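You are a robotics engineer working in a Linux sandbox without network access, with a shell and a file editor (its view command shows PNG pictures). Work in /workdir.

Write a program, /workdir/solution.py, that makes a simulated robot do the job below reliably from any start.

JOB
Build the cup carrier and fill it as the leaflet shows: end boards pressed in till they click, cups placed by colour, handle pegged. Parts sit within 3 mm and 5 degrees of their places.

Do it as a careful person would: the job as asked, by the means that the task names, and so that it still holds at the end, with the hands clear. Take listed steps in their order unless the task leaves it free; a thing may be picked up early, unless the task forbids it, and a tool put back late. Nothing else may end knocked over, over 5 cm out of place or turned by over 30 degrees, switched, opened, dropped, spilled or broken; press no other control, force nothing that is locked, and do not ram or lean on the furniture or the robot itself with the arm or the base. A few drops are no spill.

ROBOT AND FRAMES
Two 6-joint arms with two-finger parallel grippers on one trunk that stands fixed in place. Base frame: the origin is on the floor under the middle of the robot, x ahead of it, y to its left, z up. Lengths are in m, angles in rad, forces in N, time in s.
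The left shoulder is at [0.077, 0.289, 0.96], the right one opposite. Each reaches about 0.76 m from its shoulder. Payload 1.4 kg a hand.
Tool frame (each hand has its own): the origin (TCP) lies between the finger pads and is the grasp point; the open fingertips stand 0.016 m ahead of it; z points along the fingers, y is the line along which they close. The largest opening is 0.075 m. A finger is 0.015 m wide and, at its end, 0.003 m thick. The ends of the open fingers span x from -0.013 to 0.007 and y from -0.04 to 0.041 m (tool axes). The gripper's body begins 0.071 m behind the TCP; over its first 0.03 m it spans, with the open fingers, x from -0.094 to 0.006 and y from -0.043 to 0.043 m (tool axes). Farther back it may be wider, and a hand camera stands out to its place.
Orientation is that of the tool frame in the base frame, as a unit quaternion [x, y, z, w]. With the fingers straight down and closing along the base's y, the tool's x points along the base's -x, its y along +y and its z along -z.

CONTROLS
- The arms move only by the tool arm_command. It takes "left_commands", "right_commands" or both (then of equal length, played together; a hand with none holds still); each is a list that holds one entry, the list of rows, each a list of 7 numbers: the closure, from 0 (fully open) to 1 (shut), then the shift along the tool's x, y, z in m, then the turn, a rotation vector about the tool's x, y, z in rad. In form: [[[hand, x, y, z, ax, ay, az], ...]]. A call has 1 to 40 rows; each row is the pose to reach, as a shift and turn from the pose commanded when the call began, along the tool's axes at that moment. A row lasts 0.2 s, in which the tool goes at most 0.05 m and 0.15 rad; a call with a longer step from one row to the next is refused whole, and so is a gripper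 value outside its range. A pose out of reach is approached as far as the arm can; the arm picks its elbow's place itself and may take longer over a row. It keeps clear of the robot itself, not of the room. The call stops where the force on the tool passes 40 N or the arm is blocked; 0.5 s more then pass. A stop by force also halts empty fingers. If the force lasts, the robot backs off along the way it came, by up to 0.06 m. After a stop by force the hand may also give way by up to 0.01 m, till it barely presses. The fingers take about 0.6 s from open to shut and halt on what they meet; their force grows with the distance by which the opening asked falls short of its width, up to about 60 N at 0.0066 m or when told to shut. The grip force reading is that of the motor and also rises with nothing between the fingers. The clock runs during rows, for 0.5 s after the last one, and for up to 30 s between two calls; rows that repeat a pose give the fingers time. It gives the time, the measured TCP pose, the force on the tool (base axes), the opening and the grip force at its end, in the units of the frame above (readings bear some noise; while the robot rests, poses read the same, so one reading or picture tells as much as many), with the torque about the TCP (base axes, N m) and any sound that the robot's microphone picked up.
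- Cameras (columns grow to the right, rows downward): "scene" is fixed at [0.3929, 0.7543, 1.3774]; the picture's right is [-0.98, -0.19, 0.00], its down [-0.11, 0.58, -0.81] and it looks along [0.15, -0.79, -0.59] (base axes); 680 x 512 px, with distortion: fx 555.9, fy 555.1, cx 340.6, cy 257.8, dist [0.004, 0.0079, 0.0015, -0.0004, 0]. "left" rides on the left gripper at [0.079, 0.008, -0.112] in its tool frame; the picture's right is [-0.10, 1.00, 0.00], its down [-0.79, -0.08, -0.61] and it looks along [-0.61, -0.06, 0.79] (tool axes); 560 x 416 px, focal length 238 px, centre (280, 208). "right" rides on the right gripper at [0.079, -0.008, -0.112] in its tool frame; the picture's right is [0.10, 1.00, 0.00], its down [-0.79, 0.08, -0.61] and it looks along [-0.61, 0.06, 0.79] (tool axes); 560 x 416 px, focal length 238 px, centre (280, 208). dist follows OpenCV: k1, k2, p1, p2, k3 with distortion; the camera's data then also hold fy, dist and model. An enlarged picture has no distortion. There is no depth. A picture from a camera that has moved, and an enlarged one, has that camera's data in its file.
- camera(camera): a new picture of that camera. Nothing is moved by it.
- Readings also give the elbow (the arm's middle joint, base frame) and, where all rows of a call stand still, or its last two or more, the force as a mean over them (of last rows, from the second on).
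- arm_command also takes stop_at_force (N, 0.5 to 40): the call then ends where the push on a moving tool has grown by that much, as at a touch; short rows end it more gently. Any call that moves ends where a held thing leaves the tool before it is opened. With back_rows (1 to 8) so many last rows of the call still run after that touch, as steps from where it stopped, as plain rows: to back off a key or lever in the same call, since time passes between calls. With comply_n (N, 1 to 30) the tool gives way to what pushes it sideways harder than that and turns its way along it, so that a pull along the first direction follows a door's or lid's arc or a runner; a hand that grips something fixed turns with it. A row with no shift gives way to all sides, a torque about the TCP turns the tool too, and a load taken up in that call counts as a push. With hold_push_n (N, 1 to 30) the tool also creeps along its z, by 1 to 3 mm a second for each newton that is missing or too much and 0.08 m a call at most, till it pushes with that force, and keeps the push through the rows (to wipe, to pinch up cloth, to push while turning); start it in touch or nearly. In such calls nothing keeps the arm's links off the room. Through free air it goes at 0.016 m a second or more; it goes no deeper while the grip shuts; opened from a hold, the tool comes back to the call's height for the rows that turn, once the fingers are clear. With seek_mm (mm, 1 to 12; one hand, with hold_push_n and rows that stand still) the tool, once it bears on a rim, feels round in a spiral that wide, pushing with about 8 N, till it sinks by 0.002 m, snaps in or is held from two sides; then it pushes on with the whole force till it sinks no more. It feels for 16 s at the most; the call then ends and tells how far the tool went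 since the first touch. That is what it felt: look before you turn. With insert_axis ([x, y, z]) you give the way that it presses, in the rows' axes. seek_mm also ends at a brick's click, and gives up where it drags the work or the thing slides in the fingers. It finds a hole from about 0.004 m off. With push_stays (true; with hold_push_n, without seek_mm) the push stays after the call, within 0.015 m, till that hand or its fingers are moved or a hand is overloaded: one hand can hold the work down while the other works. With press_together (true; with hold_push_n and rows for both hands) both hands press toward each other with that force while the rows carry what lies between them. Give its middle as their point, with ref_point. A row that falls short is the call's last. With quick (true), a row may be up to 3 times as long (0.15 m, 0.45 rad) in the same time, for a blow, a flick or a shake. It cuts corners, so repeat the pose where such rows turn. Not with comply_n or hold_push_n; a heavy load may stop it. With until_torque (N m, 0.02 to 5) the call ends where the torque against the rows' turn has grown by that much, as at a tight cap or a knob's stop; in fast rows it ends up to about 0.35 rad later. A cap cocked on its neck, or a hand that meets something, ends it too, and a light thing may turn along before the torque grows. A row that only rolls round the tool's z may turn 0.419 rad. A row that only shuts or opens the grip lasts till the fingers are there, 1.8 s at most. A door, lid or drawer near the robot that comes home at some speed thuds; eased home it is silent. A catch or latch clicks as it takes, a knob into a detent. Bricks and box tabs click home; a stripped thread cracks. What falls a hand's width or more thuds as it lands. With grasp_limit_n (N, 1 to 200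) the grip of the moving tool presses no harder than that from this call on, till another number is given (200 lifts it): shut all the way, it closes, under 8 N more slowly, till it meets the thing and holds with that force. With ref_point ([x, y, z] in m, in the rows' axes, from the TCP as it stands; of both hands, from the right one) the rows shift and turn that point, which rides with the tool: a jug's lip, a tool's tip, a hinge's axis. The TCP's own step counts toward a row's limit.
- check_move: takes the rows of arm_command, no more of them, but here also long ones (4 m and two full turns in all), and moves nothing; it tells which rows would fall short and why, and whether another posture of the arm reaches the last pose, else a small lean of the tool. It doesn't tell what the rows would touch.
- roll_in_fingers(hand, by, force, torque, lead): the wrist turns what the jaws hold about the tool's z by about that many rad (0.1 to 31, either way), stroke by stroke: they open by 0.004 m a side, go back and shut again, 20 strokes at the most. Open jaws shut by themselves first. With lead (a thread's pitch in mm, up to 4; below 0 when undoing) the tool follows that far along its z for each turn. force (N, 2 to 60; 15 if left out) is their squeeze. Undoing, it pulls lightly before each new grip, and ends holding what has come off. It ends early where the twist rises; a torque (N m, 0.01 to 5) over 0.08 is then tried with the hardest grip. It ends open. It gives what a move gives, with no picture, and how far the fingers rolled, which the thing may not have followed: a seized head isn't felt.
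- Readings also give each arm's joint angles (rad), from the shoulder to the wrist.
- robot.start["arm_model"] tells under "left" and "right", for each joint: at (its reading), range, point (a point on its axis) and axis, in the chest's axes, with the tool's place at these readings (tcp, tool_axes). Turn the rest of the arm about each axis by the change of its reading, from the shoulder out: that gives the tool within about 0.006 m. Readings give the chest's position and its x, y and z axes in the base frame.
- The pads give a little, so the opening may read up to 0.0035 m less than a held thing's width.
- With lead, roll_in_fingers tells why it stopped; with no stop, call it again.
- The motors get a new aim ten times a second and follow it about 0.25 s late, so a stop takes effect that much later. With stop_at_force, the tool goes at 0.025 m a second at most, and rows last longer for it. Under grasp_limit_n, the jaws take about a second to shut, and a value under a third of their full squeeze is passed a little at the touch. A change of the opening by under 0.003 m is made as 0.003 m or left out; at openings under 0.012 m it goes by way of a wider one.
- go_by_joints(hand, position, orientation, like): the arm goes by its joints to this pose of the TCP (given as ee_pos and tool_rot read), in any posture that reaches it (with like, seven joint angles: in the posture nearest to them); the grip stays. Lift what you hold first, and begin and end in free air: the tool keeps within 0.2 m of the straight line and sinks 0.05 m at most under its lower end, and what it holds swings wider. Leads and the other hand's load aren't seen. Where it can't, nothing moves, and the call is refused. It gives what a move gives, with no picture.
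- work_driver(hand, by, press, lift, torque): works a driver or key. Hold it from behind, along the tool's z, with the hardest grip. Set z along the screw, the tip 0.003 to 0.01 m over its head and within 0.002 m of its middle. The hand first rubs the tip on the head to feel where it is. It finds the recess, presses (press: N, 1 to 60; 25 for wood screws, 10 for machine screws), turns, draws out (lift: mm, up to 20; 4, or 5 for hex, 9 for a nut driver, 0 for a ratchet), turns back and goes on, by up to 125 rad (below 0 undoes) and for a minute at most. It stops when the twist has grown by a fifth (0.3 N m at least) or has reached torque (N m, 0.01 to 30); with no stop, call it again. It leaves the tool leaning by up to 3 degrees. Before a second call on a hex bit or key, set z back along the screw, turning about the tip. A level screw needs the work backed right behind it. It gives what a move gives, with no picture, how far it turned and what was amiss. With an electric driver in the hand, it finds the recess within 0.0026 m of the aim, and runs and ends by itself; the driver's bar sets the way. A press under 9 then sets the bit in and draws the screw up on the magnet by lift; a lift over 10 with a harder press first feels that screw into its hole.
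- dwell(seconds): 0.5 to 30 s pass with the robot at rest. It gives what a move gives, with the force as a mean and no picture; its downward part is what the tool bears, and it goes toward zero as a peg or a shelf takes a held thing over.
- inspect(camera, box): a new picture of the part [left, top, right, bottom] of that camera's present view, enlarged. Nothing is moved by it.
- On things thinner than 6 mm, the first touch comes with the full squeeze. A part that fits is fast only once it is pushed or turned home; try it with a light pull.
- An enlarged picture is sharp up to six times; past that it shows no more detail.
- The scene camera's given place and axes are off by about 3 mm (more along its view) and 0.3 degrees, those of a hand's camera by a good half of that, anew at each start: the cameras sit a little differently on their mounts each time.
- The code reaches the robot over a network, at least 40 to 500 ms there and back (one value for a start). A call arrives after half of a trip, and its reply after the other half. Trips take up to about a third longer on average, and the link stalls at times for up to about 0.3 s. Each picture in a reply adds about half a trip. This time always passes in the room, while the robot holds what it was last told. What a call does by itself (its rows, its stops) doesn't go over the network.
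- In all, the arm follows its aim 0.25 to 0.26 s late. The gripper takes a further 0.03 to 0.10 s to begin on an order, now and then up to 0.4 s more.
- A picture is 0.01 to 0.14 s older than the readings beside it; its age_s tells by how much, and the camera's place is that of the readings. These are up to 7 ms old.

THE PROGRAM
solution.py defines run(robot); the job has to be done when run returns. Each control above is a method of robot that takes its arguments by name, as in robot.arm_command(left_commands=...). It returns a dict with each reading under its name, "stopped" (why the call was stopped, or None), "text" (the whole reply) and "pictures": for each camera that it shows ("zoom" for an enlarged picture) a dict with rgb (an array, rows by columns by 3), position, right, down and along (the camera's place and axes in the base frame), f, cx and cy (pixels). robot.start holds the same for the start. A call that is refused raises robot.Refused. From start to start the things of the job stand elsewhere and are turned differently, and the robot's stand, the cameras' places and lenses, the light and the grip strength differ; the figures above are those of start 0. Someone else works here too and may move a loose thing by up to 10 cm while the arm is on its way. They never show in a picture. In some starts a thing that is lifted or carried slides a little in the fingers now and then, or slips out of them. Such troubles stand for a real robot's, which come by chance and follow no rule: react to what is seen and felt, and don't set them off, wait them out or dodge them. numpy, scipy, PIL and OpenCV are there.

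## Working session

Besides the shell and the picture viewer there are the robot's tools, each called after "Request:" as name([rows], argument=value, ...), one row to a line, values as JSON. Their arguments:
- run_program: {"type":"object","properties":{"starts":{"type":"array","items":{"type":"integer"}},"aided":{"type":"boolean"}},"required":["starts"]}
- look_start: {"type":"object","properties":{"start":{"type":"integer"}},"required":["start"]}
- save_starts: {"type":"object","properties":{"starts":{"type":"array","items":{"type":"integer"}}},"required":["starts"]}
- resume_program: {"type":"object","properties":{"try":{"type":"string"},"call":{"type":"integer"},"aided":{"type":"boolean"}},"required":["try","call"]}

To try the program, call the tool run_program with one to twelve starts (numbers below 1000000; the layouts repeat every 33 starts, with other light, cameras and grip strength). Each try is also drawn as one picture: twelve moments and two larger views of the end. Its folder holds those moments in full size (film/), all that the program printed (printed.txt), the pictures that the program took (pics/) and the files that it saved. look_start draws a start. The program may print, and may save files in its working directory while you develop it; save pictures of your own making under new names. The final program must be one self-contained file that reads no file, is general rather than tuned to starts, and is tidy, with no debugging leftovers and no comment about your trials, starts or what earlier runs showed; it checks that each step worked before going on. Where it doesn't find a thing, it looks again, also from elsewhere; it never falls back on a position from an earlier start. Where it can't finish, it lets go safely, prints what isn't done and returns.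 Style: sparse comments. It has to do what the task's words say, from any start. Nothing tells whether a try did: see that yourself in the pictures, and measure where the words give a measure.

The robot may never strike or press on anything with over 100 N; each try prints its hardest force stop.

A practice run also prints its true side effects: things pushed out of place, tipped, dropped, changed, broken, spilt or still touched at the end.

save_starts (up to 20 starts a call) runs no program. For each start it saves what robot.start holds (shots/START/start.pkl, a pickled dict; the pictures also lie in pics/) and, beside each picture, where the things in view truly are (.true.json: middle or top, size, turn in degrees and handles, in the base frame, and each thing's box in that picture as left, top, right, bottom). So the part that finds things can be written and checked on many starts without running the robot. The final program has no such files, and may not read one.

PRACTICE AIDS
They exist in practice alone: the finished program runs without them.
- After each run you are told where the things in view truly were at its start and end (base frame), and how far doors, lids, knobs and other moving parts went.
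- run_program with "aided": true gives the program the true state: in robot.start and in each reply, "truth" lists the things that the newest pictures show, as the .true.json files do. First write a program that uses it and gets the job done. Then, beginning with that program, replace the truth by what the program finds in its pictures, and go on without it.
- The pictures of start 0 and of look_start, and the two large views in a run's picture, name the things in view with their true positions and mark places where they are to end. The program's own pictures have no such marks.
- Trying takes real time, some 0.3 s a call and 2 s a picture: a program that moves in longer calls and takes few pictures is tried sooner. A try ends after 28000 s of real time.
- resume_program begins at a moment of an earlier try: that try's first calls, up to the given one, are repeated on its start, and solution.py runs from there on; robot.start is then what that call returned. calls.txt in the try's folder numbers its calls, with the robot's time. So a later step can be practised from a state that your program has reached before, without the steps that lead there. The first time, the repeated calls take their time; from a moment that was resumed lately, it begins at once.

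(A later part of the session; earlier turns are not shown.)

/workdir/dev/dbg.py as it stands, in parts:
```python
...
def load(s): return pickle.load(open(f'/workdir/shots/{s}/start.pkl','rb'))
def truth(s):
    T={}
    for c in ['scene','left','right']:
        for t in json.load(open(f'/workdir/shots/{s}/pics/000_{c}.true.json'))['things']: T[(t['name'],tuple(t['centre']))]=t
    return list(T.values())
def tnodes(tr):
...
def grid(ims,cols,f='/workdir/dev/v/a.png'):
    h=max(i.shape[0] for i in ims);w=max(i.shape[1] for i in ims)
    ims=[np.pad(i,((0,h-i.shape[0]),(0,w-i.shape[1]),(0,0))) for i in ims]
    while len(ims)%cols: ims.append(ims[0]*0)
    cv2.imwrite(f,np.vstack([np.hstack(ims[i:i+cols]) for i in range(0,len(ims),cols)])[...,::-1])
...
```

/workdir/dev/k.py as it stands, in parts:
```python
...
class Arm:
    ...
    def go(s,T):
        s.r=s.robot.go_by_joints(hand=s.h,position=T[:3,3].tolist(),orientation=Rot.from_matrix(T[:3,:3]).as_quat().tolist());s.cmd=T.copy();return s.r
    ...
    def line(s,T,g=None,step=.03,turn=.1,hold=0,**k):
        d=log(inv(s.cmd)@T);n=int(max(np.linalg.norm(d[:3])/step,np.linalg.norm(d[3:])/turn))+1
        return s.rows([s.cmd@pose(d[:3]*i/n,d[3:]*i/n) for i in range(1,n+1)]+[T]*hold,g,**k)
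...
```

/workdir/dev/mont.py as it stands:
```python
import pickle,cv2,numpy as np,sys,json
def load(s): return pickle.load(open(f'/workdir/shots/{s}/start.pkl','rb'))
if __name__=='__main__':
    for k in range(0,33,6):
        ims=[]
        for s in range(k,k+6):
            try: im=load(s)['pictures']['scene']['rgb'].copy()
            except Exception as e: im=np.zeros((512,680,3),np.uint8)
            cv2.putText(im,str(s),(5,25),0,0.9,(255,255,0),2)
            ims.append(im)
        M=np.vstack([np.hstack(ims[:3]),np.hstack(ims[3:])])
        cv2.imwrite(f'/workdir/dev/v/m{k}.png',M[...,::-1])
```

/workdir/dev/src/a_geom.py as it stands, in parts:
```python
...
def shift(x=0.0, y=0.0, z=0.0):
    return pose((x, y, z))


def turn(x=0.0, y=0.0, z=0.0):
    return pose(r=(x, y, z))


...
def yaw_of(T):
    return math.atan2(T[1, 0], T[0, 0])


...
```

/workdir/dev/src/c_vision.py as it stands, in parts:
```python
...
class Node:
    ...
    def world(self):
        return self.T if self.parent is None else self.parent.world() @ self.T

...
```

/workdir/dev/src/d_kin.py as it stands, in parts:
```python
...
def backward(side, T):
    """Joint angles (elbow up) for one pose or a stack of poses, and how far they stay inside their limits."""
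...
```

```bash
cd /workdir; cat solution.py; cat dev/t3.py; ls runs
```

```text
import sys; sys.path.insert(0,'/workdir/dev')
from t3 import *
def run(robot):
    h,side='left',1
    a=k.Arm(robot,h);k.Arm(robot,'right').go(k.down([.25,-.5,1.0]))
    T=k.down([.44,.05,.85],-.3,.25);a.go(shift(z=.05)@T);a.line(T);q0=backward(side,T)[0]
    log_=[]
    def rec(tag):
        q=qread(side,a.r,h);log_.append((tag,(q-q0)*1e3,tw(inv(T)@forward(side,q))))
    for i in range(8): a.rows([T]*2);rec('zero')
    for i in range(10): a.rows([T@shift(z=1e-4*(i%2))]);rec('tiny')
    for i in range(10): a.rows([T@shift(z=1e-4*(i%2))]*5);rec('tiny5')
    band=np.array([5,18,13,6,6,8])*1e-3
    for name,n,rep,top,bot in (('dith10',10,1,2.5,.7),('dith8x2',8,2,2,.7),('dith16',16,1,2.5,.5),('dith16x2',16,2,1.8,.6)):
        for i in range(8):
            a.rows([forward(side,q0+band*np.array([1,1,-1,1,1,1])*s*(-1)**j) for j,s in enumerate(np.linspace(top,bot,n)) for _ in range(rep)]+[T]);rec(name)
    for name,kw,n in (('down2',{},2),('down8',{},8),('downF',{'stop_at_force':30},4)):
        for i in range(8):
            a.rows([T@shift(z=-.012)]*2);a.rows([T@shift(z=-.012*(1-j/n)) for j in range(1,n+1)],**kw);rec(name)
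    pickle.dump(log_,open('z.pkl','wb'))
from dbg import *
import k
from scipy.optimize import least_squares
res=pickle.load(open('cal1.pkl','rb'))
def qread(side,r,h):
    q=k.readq(r,h).copy();T=k.readT(r,h);q0=q.copy()
    for i in range(2):
        F=forward(side,q);J=joint_rates(side,q);e=np.r_[T[:3,3]-F[:3,3],twist(T@inv(F))[3:]]
        W=np.r_[[1/1e-4]*3,[1/6e-4]*3]
        q+=np.linalg.lstsq(np.r_[J*W[:,None],np.eye(6)/6e-4],np.r_[e*W,(q0-q)/6e-4],rcond=None)[0]
    return q
def grav(side,q):
    F=links(side,q);ms=[(1,[0,0,.132],1.2),(2,[.12,0,.05],.9),(3,[0,0,-.04],.45),(4,[0,0,0],.35),(5,[0,0,-.07],.6)]
    t=np.zeros(6)
    for j,(kk,sg) in enumerate(zip((2,1,1,1,0,2),(-side,1,1,1,side,side))):
        for i,c,m in ms:
            if i>=j: t[j]+=sg*F[j][:3,kk]@np.cross(apply(F[i],c)-F[j][:3,3],[0,0,-9.8*m])
    return t
if __name__=='__main__':
  for h,side in (('left',1),('right',-1)):
    D=[o for o in res if o['h']==h]
    Q=np.array([qread(side,o['r'],h) for o in D]);Qc=np.array([backward(side,o['cmd'])[0] for o in D])
    C=np.mean([twist(inv(forward(side,q))@o['E0']) for q,o in zip(Q,D)],0);print('cam',C*1e3,np.std([twist(inv(forward(side,q))@o['E0']) for q,o in zip(Q,D)],0)*1e3)
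    S=np.sign(Q-np.r_[Q[:1]*0,Q[:-1]])
    for i in range(1,len(S)):
        small=np.abs(Q[i]-Q[i-1])<.006;S[i,small]=S[i-1,small]
    G=np.array([grav(side,q) for q in Q])
    L=[np.linalg.cholesky(np.linalg.inv(o['cov'][:6,:6]*.5+np.diag([3e-4]*3+[1e-3]*3)**2)).T for o in D]
    for name,use in (('off',[0]),('off+g',[0,1]),('off+g+lash',[0,1,2]),('+sag',[0,1,2,3])):
        def err(x,w=True):
            e=[]
            for q,s,g,o,l in zip(Q,S,G,D,L):
                dq=x[12:18]+(1 in use)*x[18:24]*g+(2 in use)*x[24:30]*s+(3 in use)*x[30:36]*np.sign(g)
                E=untwist(x[:6])@forward(side,q+dq)@untwist(C)@untwist(x[6:12]);d=twist(inv(E)@o['E'])
                e.append(l@d if w else d)
            if not w:return np.array(e)
            return np.r_[np.ravel(e),x[:3]/.002,x[3:6]/.003,x[6:9]/.0015,x[9:12]/.003,x[12:18]/.05,x[18:24]/.03,x[24:36]/.01]
        s=least_squares(err,np.zeros(36));x=s.x
        print(h,name,round(s.cost),'rms',err(x,False).std(0)*np.r_[[1e3]*3,[57.3]*3]);print('  world',x[:6]*1e3,'cam',x[6:12]*1e3,'\n  off',x[12:18]/DEG,'g',x[18:24]/DEG,'\n  lash',x[24:30]/DEG,x[30:36]/DEG)
    print('cmd-read',np.c_[(Qc-Q)[:8]*1e3,S[:8]].round(0))
002_start1
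004_start8
005_start8
006_start0
006_start16
006_start23
007_start8
008_start1
008_start23
008_start5
009_start1
```

```bash
cd /workdir; sed -i "s#open('cal1.pkl'#open('/workdir/dev/cal1.pkl'#" dev/t3.py
```

```text
(no output)
```

Request:
run_program(starts=[1], aided=true)

```text
start 1: the program ran to its end; ended at 272 s after 111 calls; force stops 0; side effects: none; picture: runs/010_start1/film.png
truly, at the start (base frame, m): carrier base middle [0.449, -0.005, 0.737], turned 9.0 degrees; long slat middle [0.536, 0.221, 0.761], turned -21.0 degrees; long slat middle [0.523, 0.188, 0.761], turned -21.0 degrees; long slat middle [0.51, 0.154, 0.761], turned -21.0 degrees; cross slat middle [0.562, 0.289, 0.757], turned -111.0 degrees; cross slat middle [0.549, 0.255, 0.757], turned -111.0 degrees; tall tea cup middle [0.388, -0.175, 0.766], turned 101.0 degrees; tall tea cup middle [0.407, -0.3, 0.766], turned -160.0 degrees; tall tea cup middle [0.363, -0.426, 0.766], turned 133.0 degrees; tall tea cup middle [0.469, -0.153, 0.766], turned -124.0 degrees; tall tea cup middle [0.581, -0.162, 0.766], turned -103.0 degrees; tall tea cup middle [0.524, -0.273, 0.766], turned -42.0 degrees; handle bar middle [0.631, -0.345, 0.738], turned -85.0 degrees; handle peg middle [0.405, -0.5, 0.737], turned 46.0 degrees; handle peg middle [0.457, -0.372, 0.737], turned 55.0 degrees; end board middle [0.588, 0.356, 0.805], turned -111.0 degrees
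truly, at the end (base frame, m): carrier base middle [0.449, -0.005, 0.737], turned 9.0 degrees; long slat middle [0.536, 0.221, 0.761], turned -21.0 degrees; long slat middle [0.523, 0.188, 0.761], turned -21.0 degrees; long slat middle [0.51, 0.154, 0.761], turned -21.0 degrees; cross slat middle [0.562, 0.289, 0.757], turned -111.0 degrees; cross slat middle [0.549, 0.255, 0.757], turned -111.0 degrees; tall tea cup middle [0.388, -0.175, 0.766], turned 101.0 degrees; tall tea cup middle [0.407, -0.3, 0.766], turned -160.0 degrees; tall tea cup middle [0.363, -0.426, 0.766], turned 133.0 degrees; tall tea cup middle [0.469, -0.153, 0.766], turned -124.0 degrees; tall tea cup middle [0.581, -0.162, 0.766], turned -103.0 degrees; tall tea cup middle [0.524, -0.273, 0.766], turned -42.0 degrees; handle bar middle [0.631, -0.345, 0.738], turned -85.0 degrees; handle peg middle [0.405, -0.5, 0.737], turned 46.0 degrees; handle peg middle [0.457, -0.372, 0.737], turned 55.0 degrees; end board middle [0.588, 0.356, 0.805], turned -111.0 degrees
```

```bash
cd /workdir; python3 -c "
import pickle,numpy as np
np.set_printoptions(precision=1,suppress=True,linewidth=190)
L=pickle.load(open('runs/010_start1/z.pkl','rb'))
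import itertools
for tag,g in itertools.groupby(L,lambda x:x[0]):
    g=list(g);dq=np.array([x[1] for x in g]);tw=np.array([x[2] for x in g])
    print(tag,'dq mean',dq.mean(0),'sd',dq.std(0),' tw mean',tw.mean(0),'sd',np.round(tw.std(0),2).tolist())
    if tag in('zero','tiny','tiny5','down8'):
        for a,b in zip(dq,tw): print('    ',a,b)
"
```

```text
zero dq mean [  4.  -13.2  -5.6   6.2 -11.1  -5.4] sd [0.4 0.2 0.5 0.1 0.2 0.3]  tw mean [-2.3 -3.7 -6.8  0.9 -0.5  0.5] sd [0.15, 0.21, 0.17, 0.01, 0.04, 0.03]
     [  4.9 -13.5  -6.2   6.1 -10.9  -6. ] [-2.5 -4.1 -7.   0.9 -0.6  0.6]
     [  4.2 -13.5  -6.    6.2 -11.1  -5.1] [-2.4 -3.9 -7.   0.9 -0.6  0.5]
     [  4.1 -13.1  -6.1   6.2 -11.1  -5.2] [-2.4 -3.8 -6.8  0.9 -0.5  0.5]
     [  4.  -13.1  -5.9   6.3 -11.1  -5.2] [-2.3 -3.8 -6.8  0.9 -0.5  0.5]
     [  3.9 -13.4  -5.3   6.  -11.1  -5.3] [-2.2 -3.7 -6.8  0.9 -0.5  0.5]
     [  3.8 -13.2  -5.2   6.  -11.   -5.4] [-2.2 -3.6 -6.7  0.8 -0.5  0.5]
     [  3.5 -12.9  -5.2   6.4 -11.4  -5.4] [-2.1 -3.5 -6.6  0.9 -0.5  0.5]
     [  3.4 -12.8  -5.    6.4 -11.4  -5.5] [-2.  -3.4 -6.5  0.8 -0.5  0.5]
tiny dq mean [  2.4 -12.3  -3.9   4.8 -11.4  -5.4] sd [0.7 0.3 1.  1.5 0.1 0.3]  tw mean [-2.  -3.  -6.   0.8 -0.5  0.4] sd [0.05, 0.27, 0.34, 0.01, 0.02, 0.04]
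     [  3.4 -12.7  -5.    6.2 -11.4  -5.5] [-2.  -3.4 -6.4  0.8 -0.5  0.5]
     [  3.2 -12.7  -4.2   5.2 -11.4  -5.6] [-2.  -3.4 -6.3  0.8 -0.5  0.5]
     [  3.3 -12.8  -4.8   6.4 -11.4  -5.5] [-1.9 -3.4 -6.5  0.8 -0.4  0.5]
     [  2.3 -12.1  -4.6   6.  -11.2  -6.1] [-1.9 -2.9 -6.1  0.8 -0.4  0.4]
     [  2.1 -12.1  -4.7   5.9 -11.2  -5.2] [-2.  -2.8 -6.1  0.8 -0.4  0.4]
     [  2.3 -12.3  -4.    5.  -11.3  -5.1] [-2.  -3.  -6.   0.8 -0.5  0.4]
     [  2.  -12.1  -3.8   4.9 -11.2  -5.3] [-1.9 -2.8 -5.9  0.8 -0.4  0.4]
     [  1.7 -12.1  -2.7   2.6 -11.5  -5.3] [-2.1 -2.8 -5.6  0.8 -0.5  0.4]
     [  1.7 -12.1  -2.4   2.7 -11.5  -5.4] [-2.  -2.7 -5.5  0.8 -0.5  0.4]
     [  1.7 -12.1  -2.4   2.7 -11.5  -5.4] [-2.  -2.7 -5.5  0.8 -0.5  0.4]
tiny5 dq mean [  1.7 -11.   -2.    2.9  -9.9  -5.3] sd [0.2 0.3 0.2 0.2 0.4 0.2]  tw mean [-1.7 -2.4 -5.   0.7 -0.4  0.4] sd [0.11, 0.12, 0.17, 0.03, 0.02, 0.02]
     [  1.7 -11.5  -2.3   3.  -10.5  -5.3] [-1.8 -2.5 -5.3  0.8 -0.4  0.4]
     [  1.5 -11.3  -2.3   2.9 -10.5  -5.5] [-1.8 -2.4 -5.2  0.8 -0.4  0.4]
     [  1.5 -11.2  -2.3   2.8 -10.5  -5.4] [-1.8 -2.4 -5.1  0.8 -0.4  0.4]
     [  1.7 -11.   -2.1   3.   -9.6  -5.4] [-1.7 -2.3 -5.   0.7 -0.4  0.4]
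     [  1.6 -11.1  -2.    3.1  -9.6  -5.5] [-1.7 -2.3 -5.   0.7 -0.4  0.4]
     [  1.2 -11.   -1.8   3.1  -9.6  -4.7] [-1.6 -2.1 -5.   0.7 -0.4  0.3]
     [  1.7 -10.8  -1.8   3.   -9.6  -5.5] [-1.5 -2.3 -4.9  0.7 -0.4  0.4]
     [  2.1 -10.7  -2.    2.8  -9.7  -5.2] [-1.6 -2.5 -4.9  0.7 -0.4  0.4]
     [  1.9 -10.6  -1.9   2.7  -9.7  -5.3] [-1.6 -2.5 -4.8  0.7 -0.4  0.4]
     [  1.9 -10.4  -1.9   2.6  -9.6  -5.3] [-1.5 -2.5 -4.7  0.7 -0.4  0.4]
dith10 dq mean [ 0.3  1.2  3.8 -0.3 -0.8 -1.3] sd [1.2 2.9 4.3 2.5 1.4 1.5]  tw mean [ 1.6  0.1  1.1 -0.   0.3  0.1] sd [0.69, 0.52, 0.59, 0.09, 0.1, 0.08]
dith8x2 dq mean [ 0.8  3.7 -0.2  0.1  0.2  0.3] sd [0.7 1.7 3.2 2.1 1.8 1.3]  tw mean [ 0.8 -0.2  1.4 -0.1  0.2  0. ] sd [0.8, 0.37, 0.71, 0.11, 0.13, 0.08]
dith16 dq mean [ 0.6  2.6  1.5  1.2 -0.2 -1.5] sd [0.8 2.1 3.3 3.2 1.3 1.7]  tw mean [ 1.4  0.1  1.2 -0.1  0.3  0.1] sd [0.83, 0.51, 0.53, 0.12, 0.18, 0.11]
dith16x2 dq mean [ 0.3  0.9  0.8  1.2 -0.4  0.2] sd [0.8 2.2 3.8 2.  1.5 0.8]  tw mean [ 0.8 -0.   0.4 -0.   0.2  0. ] sd [0.86, 0.53, 0.85, 0.09, 0.13, 0.04]
down2 dq mean [ 0.3 -2.5 -4.4  8.9 -0.6 -0.5] sd [0.6 3.  0.5 1.4 0.5 0.3]  tw mean [ 0.  -0.  -2.2  0.   0.1  0.1] sd [0.56, 0.33, 1.14, 0.06, 0.15, 0.04]
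down8 dq mean [ 0.7 -6.6 -4.   8.9 -0.6 -0.4] sd [0.7 0.4 0.7 2.5 0.2 0.3]  tw mean [-0.6 -0.3 -3.7  0.1 -0.1  0.1] sd [0.5, 0.24, 0.2, 0.03, 0.12, 0.05]
     [ 0.8 -6.  -4.5  9.5 -0.4 -0.7] [-0.5 -0.3 -3.6  0.1 -0.1  0.1]
     [ 0.1 -6.3 -3.7  8.6 -0.4 -0.1] [-0.6 -0.  -3.5  0.  -0.1  0. ]
     [ 0.5 -6.6 -3.7  8.5 -0.4 -0.8] [-0.6 -0.2 -3.7  0.1 -0.1  0.1]
     [ 1.2 -6.7 -4.4 11.9 -0.5 -0.4] [-0.  -0.4 -4.   0.   0.1  0.1]
     [ 1.3 -6.3 -4.3  7.5 -0.6 -0.4] [-0.9 -0.7 -3.6  0.1 -0.2  0.1]
     [-0.5 -6.5 -4.3  7.6 -0.7 -0.3] [-1.1  0.1 -3.6  0.1 -0.2 -0. ]
     [ 1.5 -6.8 -4.6 13.2 -1.  -0.2] [ 0.3 -0.5 -4.1  0.1  0.1  0.1]
     [ 0.2 -7.4 -2.5  4.6 -0.5 -0. ] [-1.3 -0.3 -3.6  0.1 -0.3 -0. ]
downF dq mean [ 0.4 -7.1 -3.3  7.4 -0.7 -0.2] sd [0.4 0.5 0.5 2.2 0.3 0.4]  tw mean [-0.8 -0.3 -3.7  0.1 -0.2  0. ] sd [0.46, 0.23, 0.16, 0.04, 0.12, 0.04]
```

```bash
cd /workdir
cat dev/top.py dev/rect.py; cd dev; python3 -c "
from dbg import *
for s in range(33):
    tr=truth(s);N=tnodes(tr)
    f=lambda n:'(%.2f %.2f %4.0f)'%(*N[n].world()[:2,3],yaw_of(N[n].world())/DEG)
    st=load(s)
    print(s,'base',f('base'),'rack',f('rack'),'bar',f('bar'),'pegs',[(round(t['centre'][0],2),round(t['centre'][1],2),t['centre'][2]>.75) for t in tr if t['name']=='handle peg'],'cupmax r %.2f'%max(np.hypot(t['centre'][0]-.06,t['centre'][1]+.3) for t in tr if 'cup' in t['name']),np.round(st['left_ee_pos'],2),np.round(st['right_ee_pos'],2))
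"
```

```text
import pickle,cv2,numpy as np,sys,json
from mont import load
def proj(p,X):
    d=X-p['position']; x=d@p['right'];y=d@p['down'];z=d@p['along']
    return np.stack([p['f']*x/z+p['cx'],p.get('fy',p['f'])*y/z+p['cy']],-1)
def top(p,res=0.004):
    xs=np.arange(0.95,0.15,-res);ys=np.arange(0.65,-0.7,-res)
    X,Y=np.meshgrid(xs,ys,indexing='ij');uv=proj(p,np.stack([X,Y,X*0+0.73],-1)).astype(np.float32)
    im=cv2.remap(p['rgb'],uv[...,0],uv[...,1],cv2.INTER_LINEAR)
    im=(255*(im/255.)**0.7).astype(np.uint8)
    for sy in (0.3,-0.3): cv2.circle(im,(int((0.65-sy)/res),int((0.95-0.06)/res)),int(0.5/res),(255,0,255),1)
    cv2.line(im,(0,int((0.95-0.3)/res)),(im.shape[1],int((0.95-0.3)/res)),(255,255,0),1)
    return im
if __name__=='__main__':
    ims=[]
    for s in range(36):
        if s<33: im=top(load(s)['pictures']['scene']); cv2.putText(im,str(s),(5,20),0,0.7,(255,255,0),2)
        else: im=im*0
        ims.append(im)
    cv2.imwrite('/workdir/dev/v/a.png',np.vstack([np.hstack(ims[i:i+6]) for i in range(0,36,6)])[...,::-1])
import pickle,cv2,numpy as np
from top import proj
def rect(p,o,u,v,ur,vr,res,grid=10,gain=0.6):
    us=np.arange(ur[0],ur[1],res);vs=np.arange(vr[1],vr[0],-res)
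    U,V=np.meshgrid(us,vs);X=np.array(o)+1e-3*(U[...,None]*np.array(u)+V[...,None]*np.array(v))
    uv=proj(p,X).astype(np.float32)
    im=cv2.remap(p['rgb'],uv[...,0],uv[...,1],cv2.INTER_CUBIC); im=(255*(im/255.)**gain).astype(np.uint8)
    for a in range(int(np.ceil(ur[0]/grid))*grid,int(ur[1]),grid):
        x=int(round((a-ur[0])/res))
        if a%(2*grid)==0: cv2.putText(im,str(a),(x-10,12),0,0.4,(0,255,255),1)
        for b in range(int(np.ceil(vr[0]/grid))*grid,int(vr[1]),grid):
            y=int(round((vr[1]-b)/res)); cv2.circle(im,(x,y),1,(0,255,255),-1)
            if b%(2*grid)==0: cv2.putText(im,str(b),(0,y+4),0,0.4,(0,255,255),1)
    return im
def ax(yaw):
    a=np.radians(yaw);return np.array([np.cos(a),np.sin(a),0]),np.array([-np.sin(a),np.cos(a),0]),np.array([0,0,1.])
def stack(ims):
    w=max(i.shape[1] for i in ims); return np.vstack([np.pad(i,((0,0),(0,w-i.shape[1]),(0,0))) for i in ims])
if __name__=='__main__':
    Z={s:{t['name']:(t,p) for t,p in pickle.load(open(f'../runs/006_start{s}/z.pkl','rb'))} for s in (0,23,16)}
    t,p=Z[23]['carrier base'];x,y,z=ax(t['yaw'])
    a=rect(p,np.array(t['centre'])+z*.007,x,y,(-125,125),(-85,85),0.2)
    t,p=Z[23]['handle bar'];x,y,z=ax(t['yaw'])
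    b=rect(p,np.array(t['centre'])+z*.008,x,y,(-130,130),(-15,15),0.2)
    t,p=Z[16]['long slat'];x,y,z=ax(t['yaw'])
    c=rect(p,np.array(t['centre'])-y*.003-z*.025,x,z,(-120,120),(-10,60),0.2)
    cv2.imwrite('v/a.png',stack([a,b,c])[...,::-1])
    t,p=Z[0]['end board'];x,y,z=ax(t['yaw'])
    c=rect(p,np.array(t['centre'])-x*.040-z*.069,y,z,(-85,85),(-10,145),0.2)
    cv2.imwrite('v/b.png',c[...,::-1])
0 base (0.55 0.00    2) rack (0.53 0.26   28) bar (0.65 -0.36  -84) pegs [(0.38, -0.42, False), (0.5, -0.5, False)] cupmax r 0.56 [0.32 0.1  0.95] [ 0.25 -0.48  1.01]
1 base (0.45 -0.01    9) rack (0.55 0.25  -21) bar (0.63 -0.34  -85) pegs [(0.41, -0.5, False), (0.46, -0.37, False)] cupmax r 0.54 [0.27 0.45 0.98] [ 0.32 -0.54  0.95]
2 base (0.47 0.02   -1) rack (0.47 0.30  -32) bar (0.71 -0.25 -178) pegs [(0.39, -0.44, False), (0.54, -0.38, False)] cupmax r 0.58 [0.31 0.12 0.99] [ 0.3  -0.13  1.01]
3 base (0.52 -0.05   10) rack (0.55 0.20    6) bar (0.70 -0.21   98) pegs [(0.35, -0.54, True), (0.5, -0.47, False)] cupmax r 0.58 [0.35 0.49 0.95] [ 0.3  -0.56  0.95]
4 base (0.52 -0.02 -100) rack (0.58 0.27   -8) bar (0.69 -0.35  -90) pegs [(0.44, -0.51, False), (0.49, -0.43, True)] cupmax r 0.51 [0.28 0.44 1.01] [ 0.29 -0.16  0.98]
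5 base (0.54 0.09   87) rack (0.47 0.36   12) bar (0.48 -0.43 -177) pegs [(0.48, -0.31, True), (0.6, -0.35, False)] cupmax r 0.55 [0.25 0.48 1.01] [ 0.27 -0.45  1.  ]
6 base (0.47 0.05  -32) rack (0.39 0.32    8) bar (0.62 -0.30  -90) pegs [(0.31, -0.34, False), (0.49, -0.45, False)] cupmax r 0.51 [0.3  0.14 1.  ] [ 0.36 -0.15  0.95]
7 base (0.47 -0.02   97) rack (0.44 0.31   18) bar (0.71 -0.33  -15) pegs [(0.39, -0.33, False), (0.44, -0.42, True)] cupmax r 0.49 [0.32 0.11 0.95] [ 0.35 -0.19  0.95]
8 base (0.47 0.02 -163) rack (0.48 0.28  -12) bar (0.60 -0.29  -90) pegs [(0.31, -0.33, False), (0.38, -0.41, True)] cupmax r 0.51 [0.36 0.17 0.95] [ 0.32 -0.1   0.98]
9 base (0.42 0.02  -11) rack (0.46 0.33   32) bar (0.39 -0.46    2) pegs [(0.44, -0.32, False), (0.49, -0.42, False)] cupmax r 0.46 [0.31 0.13 0.95] [ 0.32 -0.11  0.99]
10 base (0.47 -0.02  -79) rack (0.50 0.30  -19) bar (0.58 -0.29   90) pegs [(0.51, -0.45, False), (0.31, -0.43, False)] cupmax r 0.58 [0.27 0.46 1.01] [ 0.26 -0.47  1.  ]
11 base (0.52 -0.06  180) rack (0.55 0.24  -29) bar (0.64 -0.29  -82) pegs [(0.45, -0.29, False), (0.56, -0.39, False)] cupmax r 0.50 [0.35 0.5  0.95] [ 0.25 -0.48  1.01]
12 base (0.42 -0.00   97) rack (0.42 0.32    7) bar (0.56 0.04   84) pegs [(0.44, -0.37, False), (0.34, -0.4, True)] cupmax r 0.50 [0.3  0.14 0.99] [ 0.26 -0.09  1.  ]
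13 base (0.46 0.05  -35) rack (0.48 0.32   -3) bar (0.66 0.01  -91) pegs [(0.54, -0.43, False)] cupmax r 0.60 [0.3  0.56 0.95] [ 0.36 -0.49  0.95]
14 base (0.36 0.03  -45) rack (0.33 0.32    3) bar (0.62 -0.25   68) pegs [(0.3, -0.38, False), (0.48, -0.36, False)] cupmax r 0.43 [0.31 0.13 0.97] [ 0.31 -0.13  1.  ]
15 base (0.60 -0.06   -6) rack (0.43 0.32   -4) bar (0.75 -0.36   36) pegs [(0.43, -0.35, False), (0.59, -0.42, False)] cupmax r 0.56 [0.31 0.13 0.95] [ 0.38 -0.22  0.95]
16 base (0.47 -0.02   38) rack (0.56 0.28  -26) bar (0.68 -0.26  -83) pegs [(0.4, -0.43, True), (0.56, -0.41, False)] cupmax r 0.67 [0.33 0.53 0.95] [ 0.26 -0.46  0.98]
17 base (0.46 -0.01  162) rack (0.41 0.31  -21) bar (0.66 -0.38  -93) pegs [(0.36, -0.47, False), (0.45, -0.47, False)] cupmax r 0.58 [0.27 0.46 0.97] [ 0.26 -0.47  0.98]
18 base (0.42 0.07  -71) rack (0.37 0.37   15) bar (0.60 -0.10   87) pegs [(0.34, -0.38, False), (0.53, -0.36, False)] cupmax r 0.49 [0.3  0.16 1.01] [ 0.35 -0.48  0.95]
19 base (0.49 0.01    5) rack (0.49 0.34   20) bar (0.67 0.04  -78) pegs [(0.39, -0.4, False), (0.46, -0.44, False)] cupmax r 0.58 [0.34 0.25 0.98] [ 0.28 -0.43  0.98]
20 base (0.39 0.02  140) rack (0.55 0.32   -2) bar (0.60 0.05 -107) pegs [(0.44, -0.28, False), (0.33, -0.37, False)] cupmax r 0.56 [0.3  0.56 0.95] [ 0.32 -0.09  0.95]
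21 base (0.55 0.01  -15) rack (0.50 0.31   33) bar (0.74 -0.05  100) pegs [(0.47, -0.36, False), (0.62, -0.4, False)] cupmax r 0.68 [0.31 0.11 0.98] [ 0.36 -0.15  0.95]
22 base (0.44 0.03  -74) rack (0.44 0.34   13) bar (0.64 0.06  -96) pegs [(0.43, -0.42, False), (0.55, -0.38, False)] cupmax r 0.63 [0.25 0.48 0.98] [ 0.28 -0.44  1.01]
23 base (0.48 0.04   -2) rack (0.46 0.35    5) bar (0.62 -0.06   88) pegs [(0.33, -0.43, False), (0.58, -0.42, False)] cupmax r 0.55 [0.3  0.56 0.95] [ 0.28 -0.44  1.01]
24 base (0.55 0.04  105) rack (0.44 0.33   17) bar (0.69 -0.19  -88) pegs [(0.38, -0.48, False), (0.59, -0.4, True)] cupmax r 0.59 [0.36 0.17 0.95] [ 0.31 -0.14  1.01]
25 base (0.48 0.01    3) rack (0.47 0.32  -21) bar (0.63 -0.19   88) pegs [(0.39, -0.47, False), (0.57, -0.38, False)] cupmax r 0.53 [0.26 0.48 1.01] [ 0.34 -0.51  0.95]
26 base (0.47 -0.04  152) rack (0.54 0.27   16) bar (0.65 -0.34   88) pegs [(0.47, -0.42, False), (0.57, -0.31, False)] cupmax r 0.53 [0.35 0.5  0.95] [ 0.25 -0.48  1.  ]
27 base (0.54 0.00   13) rack (0.52 0.29   30) bar (0.74 -0.39 -151) pegs [(0.45, -0.43, True), (0.56, -0.48, False)] cupmax r 0.53 [0.32 0.1  0.95] [ 0.32 -0.53  0.95]
28 base (0.40 0.05 -171) rack (0.32 0.32  -18) bar (0.35 -0.10 -169) pegs [(0.33, -0.47, False), (0.45, -0.33, False)] cupmax r 0.46 [0.36 0.17 0.95] [ 0.25 -0.1   1.02]
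29 base (0.54 0.05  150) rack (0.56 0.33    7) bar (0.64 -0.27  -88) pegs [(0.43, -0.43, True), (0.47, -0.36, False)] cupmax r 0.53 [0.32 0.53 0.95] [ 0.31 -0.13  0.98]
30 base (0.49 0.01  -13) rack (0.51 0.28  -32) bar (0.69 -0.32  -74) pegs [(0.53, -0.38, False), (0.57, -0.38, False)] cupmax r 0.55 [0.33 0.52 0.95] [ 0.26 -0.47  1.02]
31 base (0.47 0.04   13) rack (0.53 0.32   -7) bar (0.59 -0.32  -92) pegs [(0.38, -0.47, False), (0.45, -0.46, False)] cupmax r 0.53 [0.32 0.53 0.95] [ 0.27 -0.46  0.98]
32 base (0.41 -0.03  -74) rack (0.50 0.30   30) bar (0.60 -0.13   95) pegs [(0.39, -0.42, True), (0.47, -0.34, False)] cupmax r 0.48 [0.32 0.11 0.95] [ 0.3  -0.15  0.98]
```

```bash
cd /workdir/dev; python3 -c "
from dbg import *
ims=[]
for s in (2,9,21):
    st=load(s)
    for c in ('left','right'): ims.append(st['pictures'][c]['rgb'])
grid(ims,2)
"
```

```text
(no output)
```

View /workdir/dev/v/a.png

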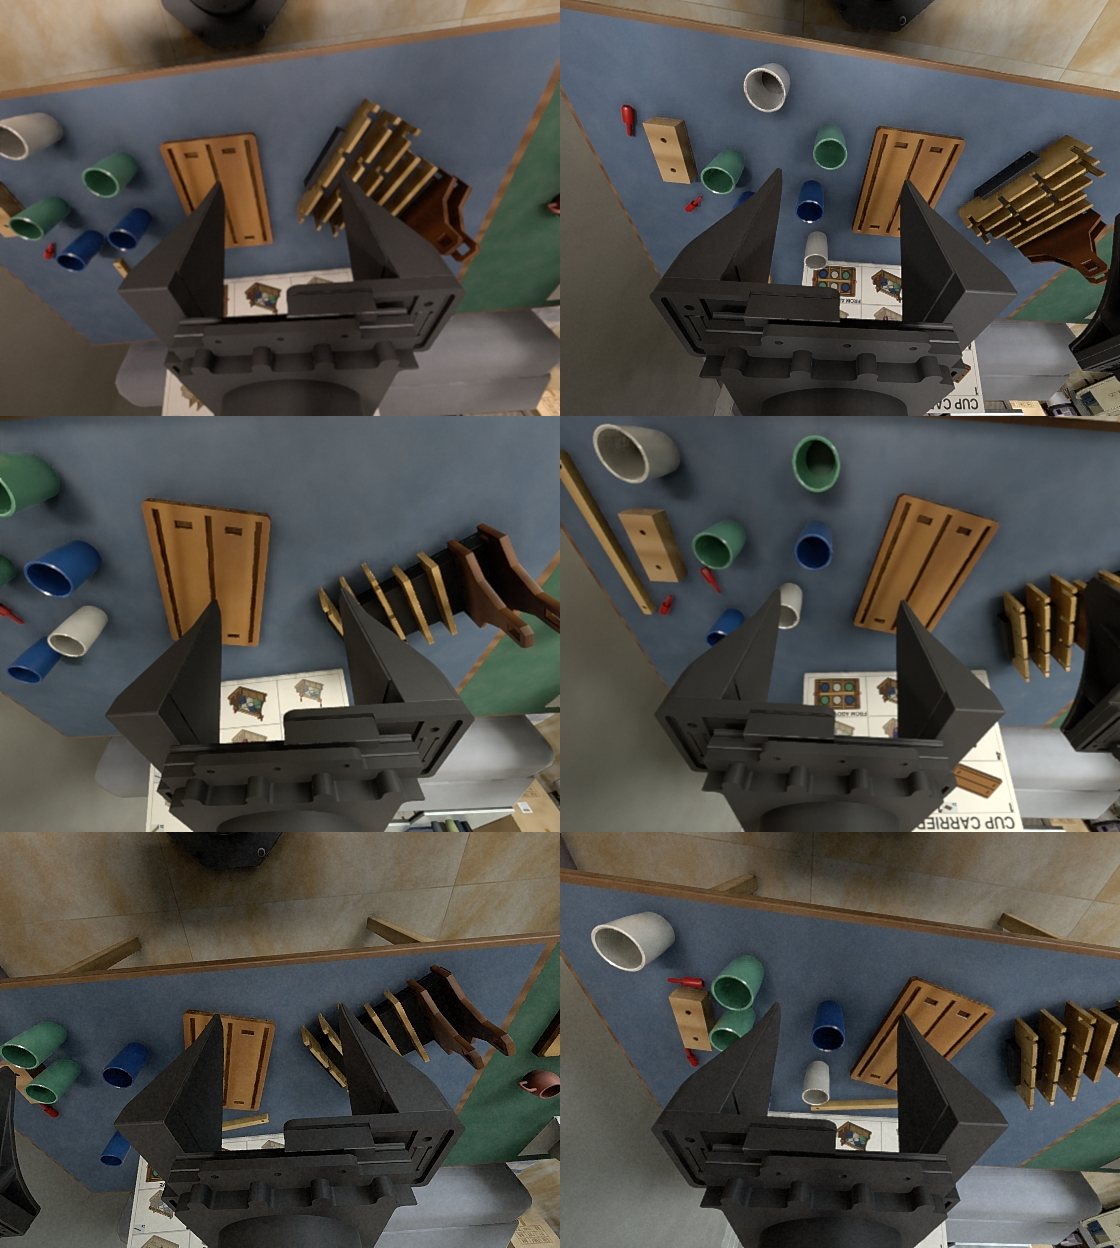

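```bash
cd /workdir/dev; cat > t5.py <<'E'
from dbg import *
def hang(x,y,z,heading=0,lean=0,sway=0):
    return shift(x,y,z)@turn(z=heading*DEG)@turn(y=-lean*DEG)@turn(x=sway*DEG)@DOWN
P=[(.36,-.08,1.01,10,3,0),(.44,-.12,1.04,15,28,0),(.46,-.30,1.04,0,28,0),(.36,-.34,1.01,-5,0,0),(.42,-.24,.98,90,12,0),(.40,-.12,1.0,-60,0,20),(.33,-.36,1.0,50,35,0),(.36,.08,.98,0,10,-15)]
if __name__=='__main__':
  for p in P:
    q,m=backward(-1,hang(*p));print(p,q,round(m,2))
E
python3 t5.py; sed -n 1,200p ../runs/010_start1/calls.txt | head -8; cat ../runs/010_start1/printed.txt | head
```

```text
(0.36, -0.08, 1.01, 10, 3, 0) [0.5942 0.5462 0.9972 1.5504 1.5921 0.4191] -0.01
(0.44, -0.12, 1.04, 15, 28, 0) [0.4608 0.3215 1.2386 1.1011 1.6637 0.1762] 0.43
(0.46, -0.3, 1.04, 0, 28, 0) [ 0.      0.2294  1.3587  1.0648  1.5708 -0.    ] 0.47
(0.36, -0.34, 1.01, -5, 0, 0) [-0.1268  0.2969  1.3635  1.4812  1.5708 -0.0395] 0.05
(0.42, -0.24, 0.98, 90, 12, 0) [ 0.1879  0.3557  1.3827  1.3635  1.3651 -1.3788] 0.17
(0.4, -0.12, 1.0, -60, 0, 20) [0.348  0.1349 1.6588 1.0037 1.511  1.4056] 0.53
(0.33, -0.36, 1.0, 50, 35, 0) [-0.4269 -0.1173  1.8806  1.1928  0.9853 -1.2435] 0.34
(0.36, 0.08, 0.98, 0, 10, -15) [0.9301 1.105  0.2402 1.9086 1.8642 0.9697] -1.6
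1 1.1 s go_by_joints
2 2.9 s go_by_joints
3 4.2 s arm_command
4 5.5 s arm_command
5 6.8 s arm_command
6 8.1 s arm_command
7 9.3 s arm_command
8 10.7 s arm_command
```

```bash
cd /workdir; cat > solution.py <<'E'
import sys; sys.path.insert(0,'/workdir/dev')
from t5 import *
import k
P=[(.35,-.10,1.01,10,6,0),(.44,-.12,1.04,15,28,0),(.46,-.30,1.04,0,28,0),(.36,-.34,1.01,-5,0,0),(.42,-.24,.98,90,12,0),(.40,-.12,1.0,-60,0,20),(.33,-.36,1.0,50,35,0)]
def run(robot):
    A={h:k.Arm(robot,h) for h in('left','right')};out=[]
    tr=robot.start['truth']
    for h,s in(('left',1),('right',-1)): A[h].go(hang(.28,.48*s,1.0))
    for h,s in(('left',1),('right',-1)):
        a=A[h]
        for x,y,z,hd,ln,sw in P:
            a.go(hang(x,-s*y,z,-s*hd,ln,-s*sw));r=robot.dwell(seconds=.5)
            c=robot.camera(camera=h)
            out.append(dict(h=h,r=r,p=c['pictures'][h],tr=c.get('truth')))
        if h=='right':
            a.go(hang(.42,-.12,1.04,15,50,0));r=robot.dwell(seconds=.5)
            out.append(dict(h=h,r=r,p=robot.inspect(camera=h,box=[110,0,450,252])['pictures']['zoom'],tr=None))
        a.go(hang(.28,.48*s,1.0))
    pickle.dump((robot.start,out),open('z.pkl','wb'))
    b=[t for t in tr if t['name']=='carrier base'][0]
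    if abs(b['centre'][0]-.449)<.002 and abs(b['yaw']-9)<1:
        a=A['left'];a.go(hang(.30,-.08,.85,0,10));a.line(hang(.30,-.08,.85,0,10),g=1,hold=3);a.line(hang(.30,-.08,.752,0,10),hold=3);a.line(hang(.47,-.06,.752,0,10),step=.01);print(a.r['text']);a.line(hang(.44,-.06,.9,0,10))
E
```

```text
(no output)
```

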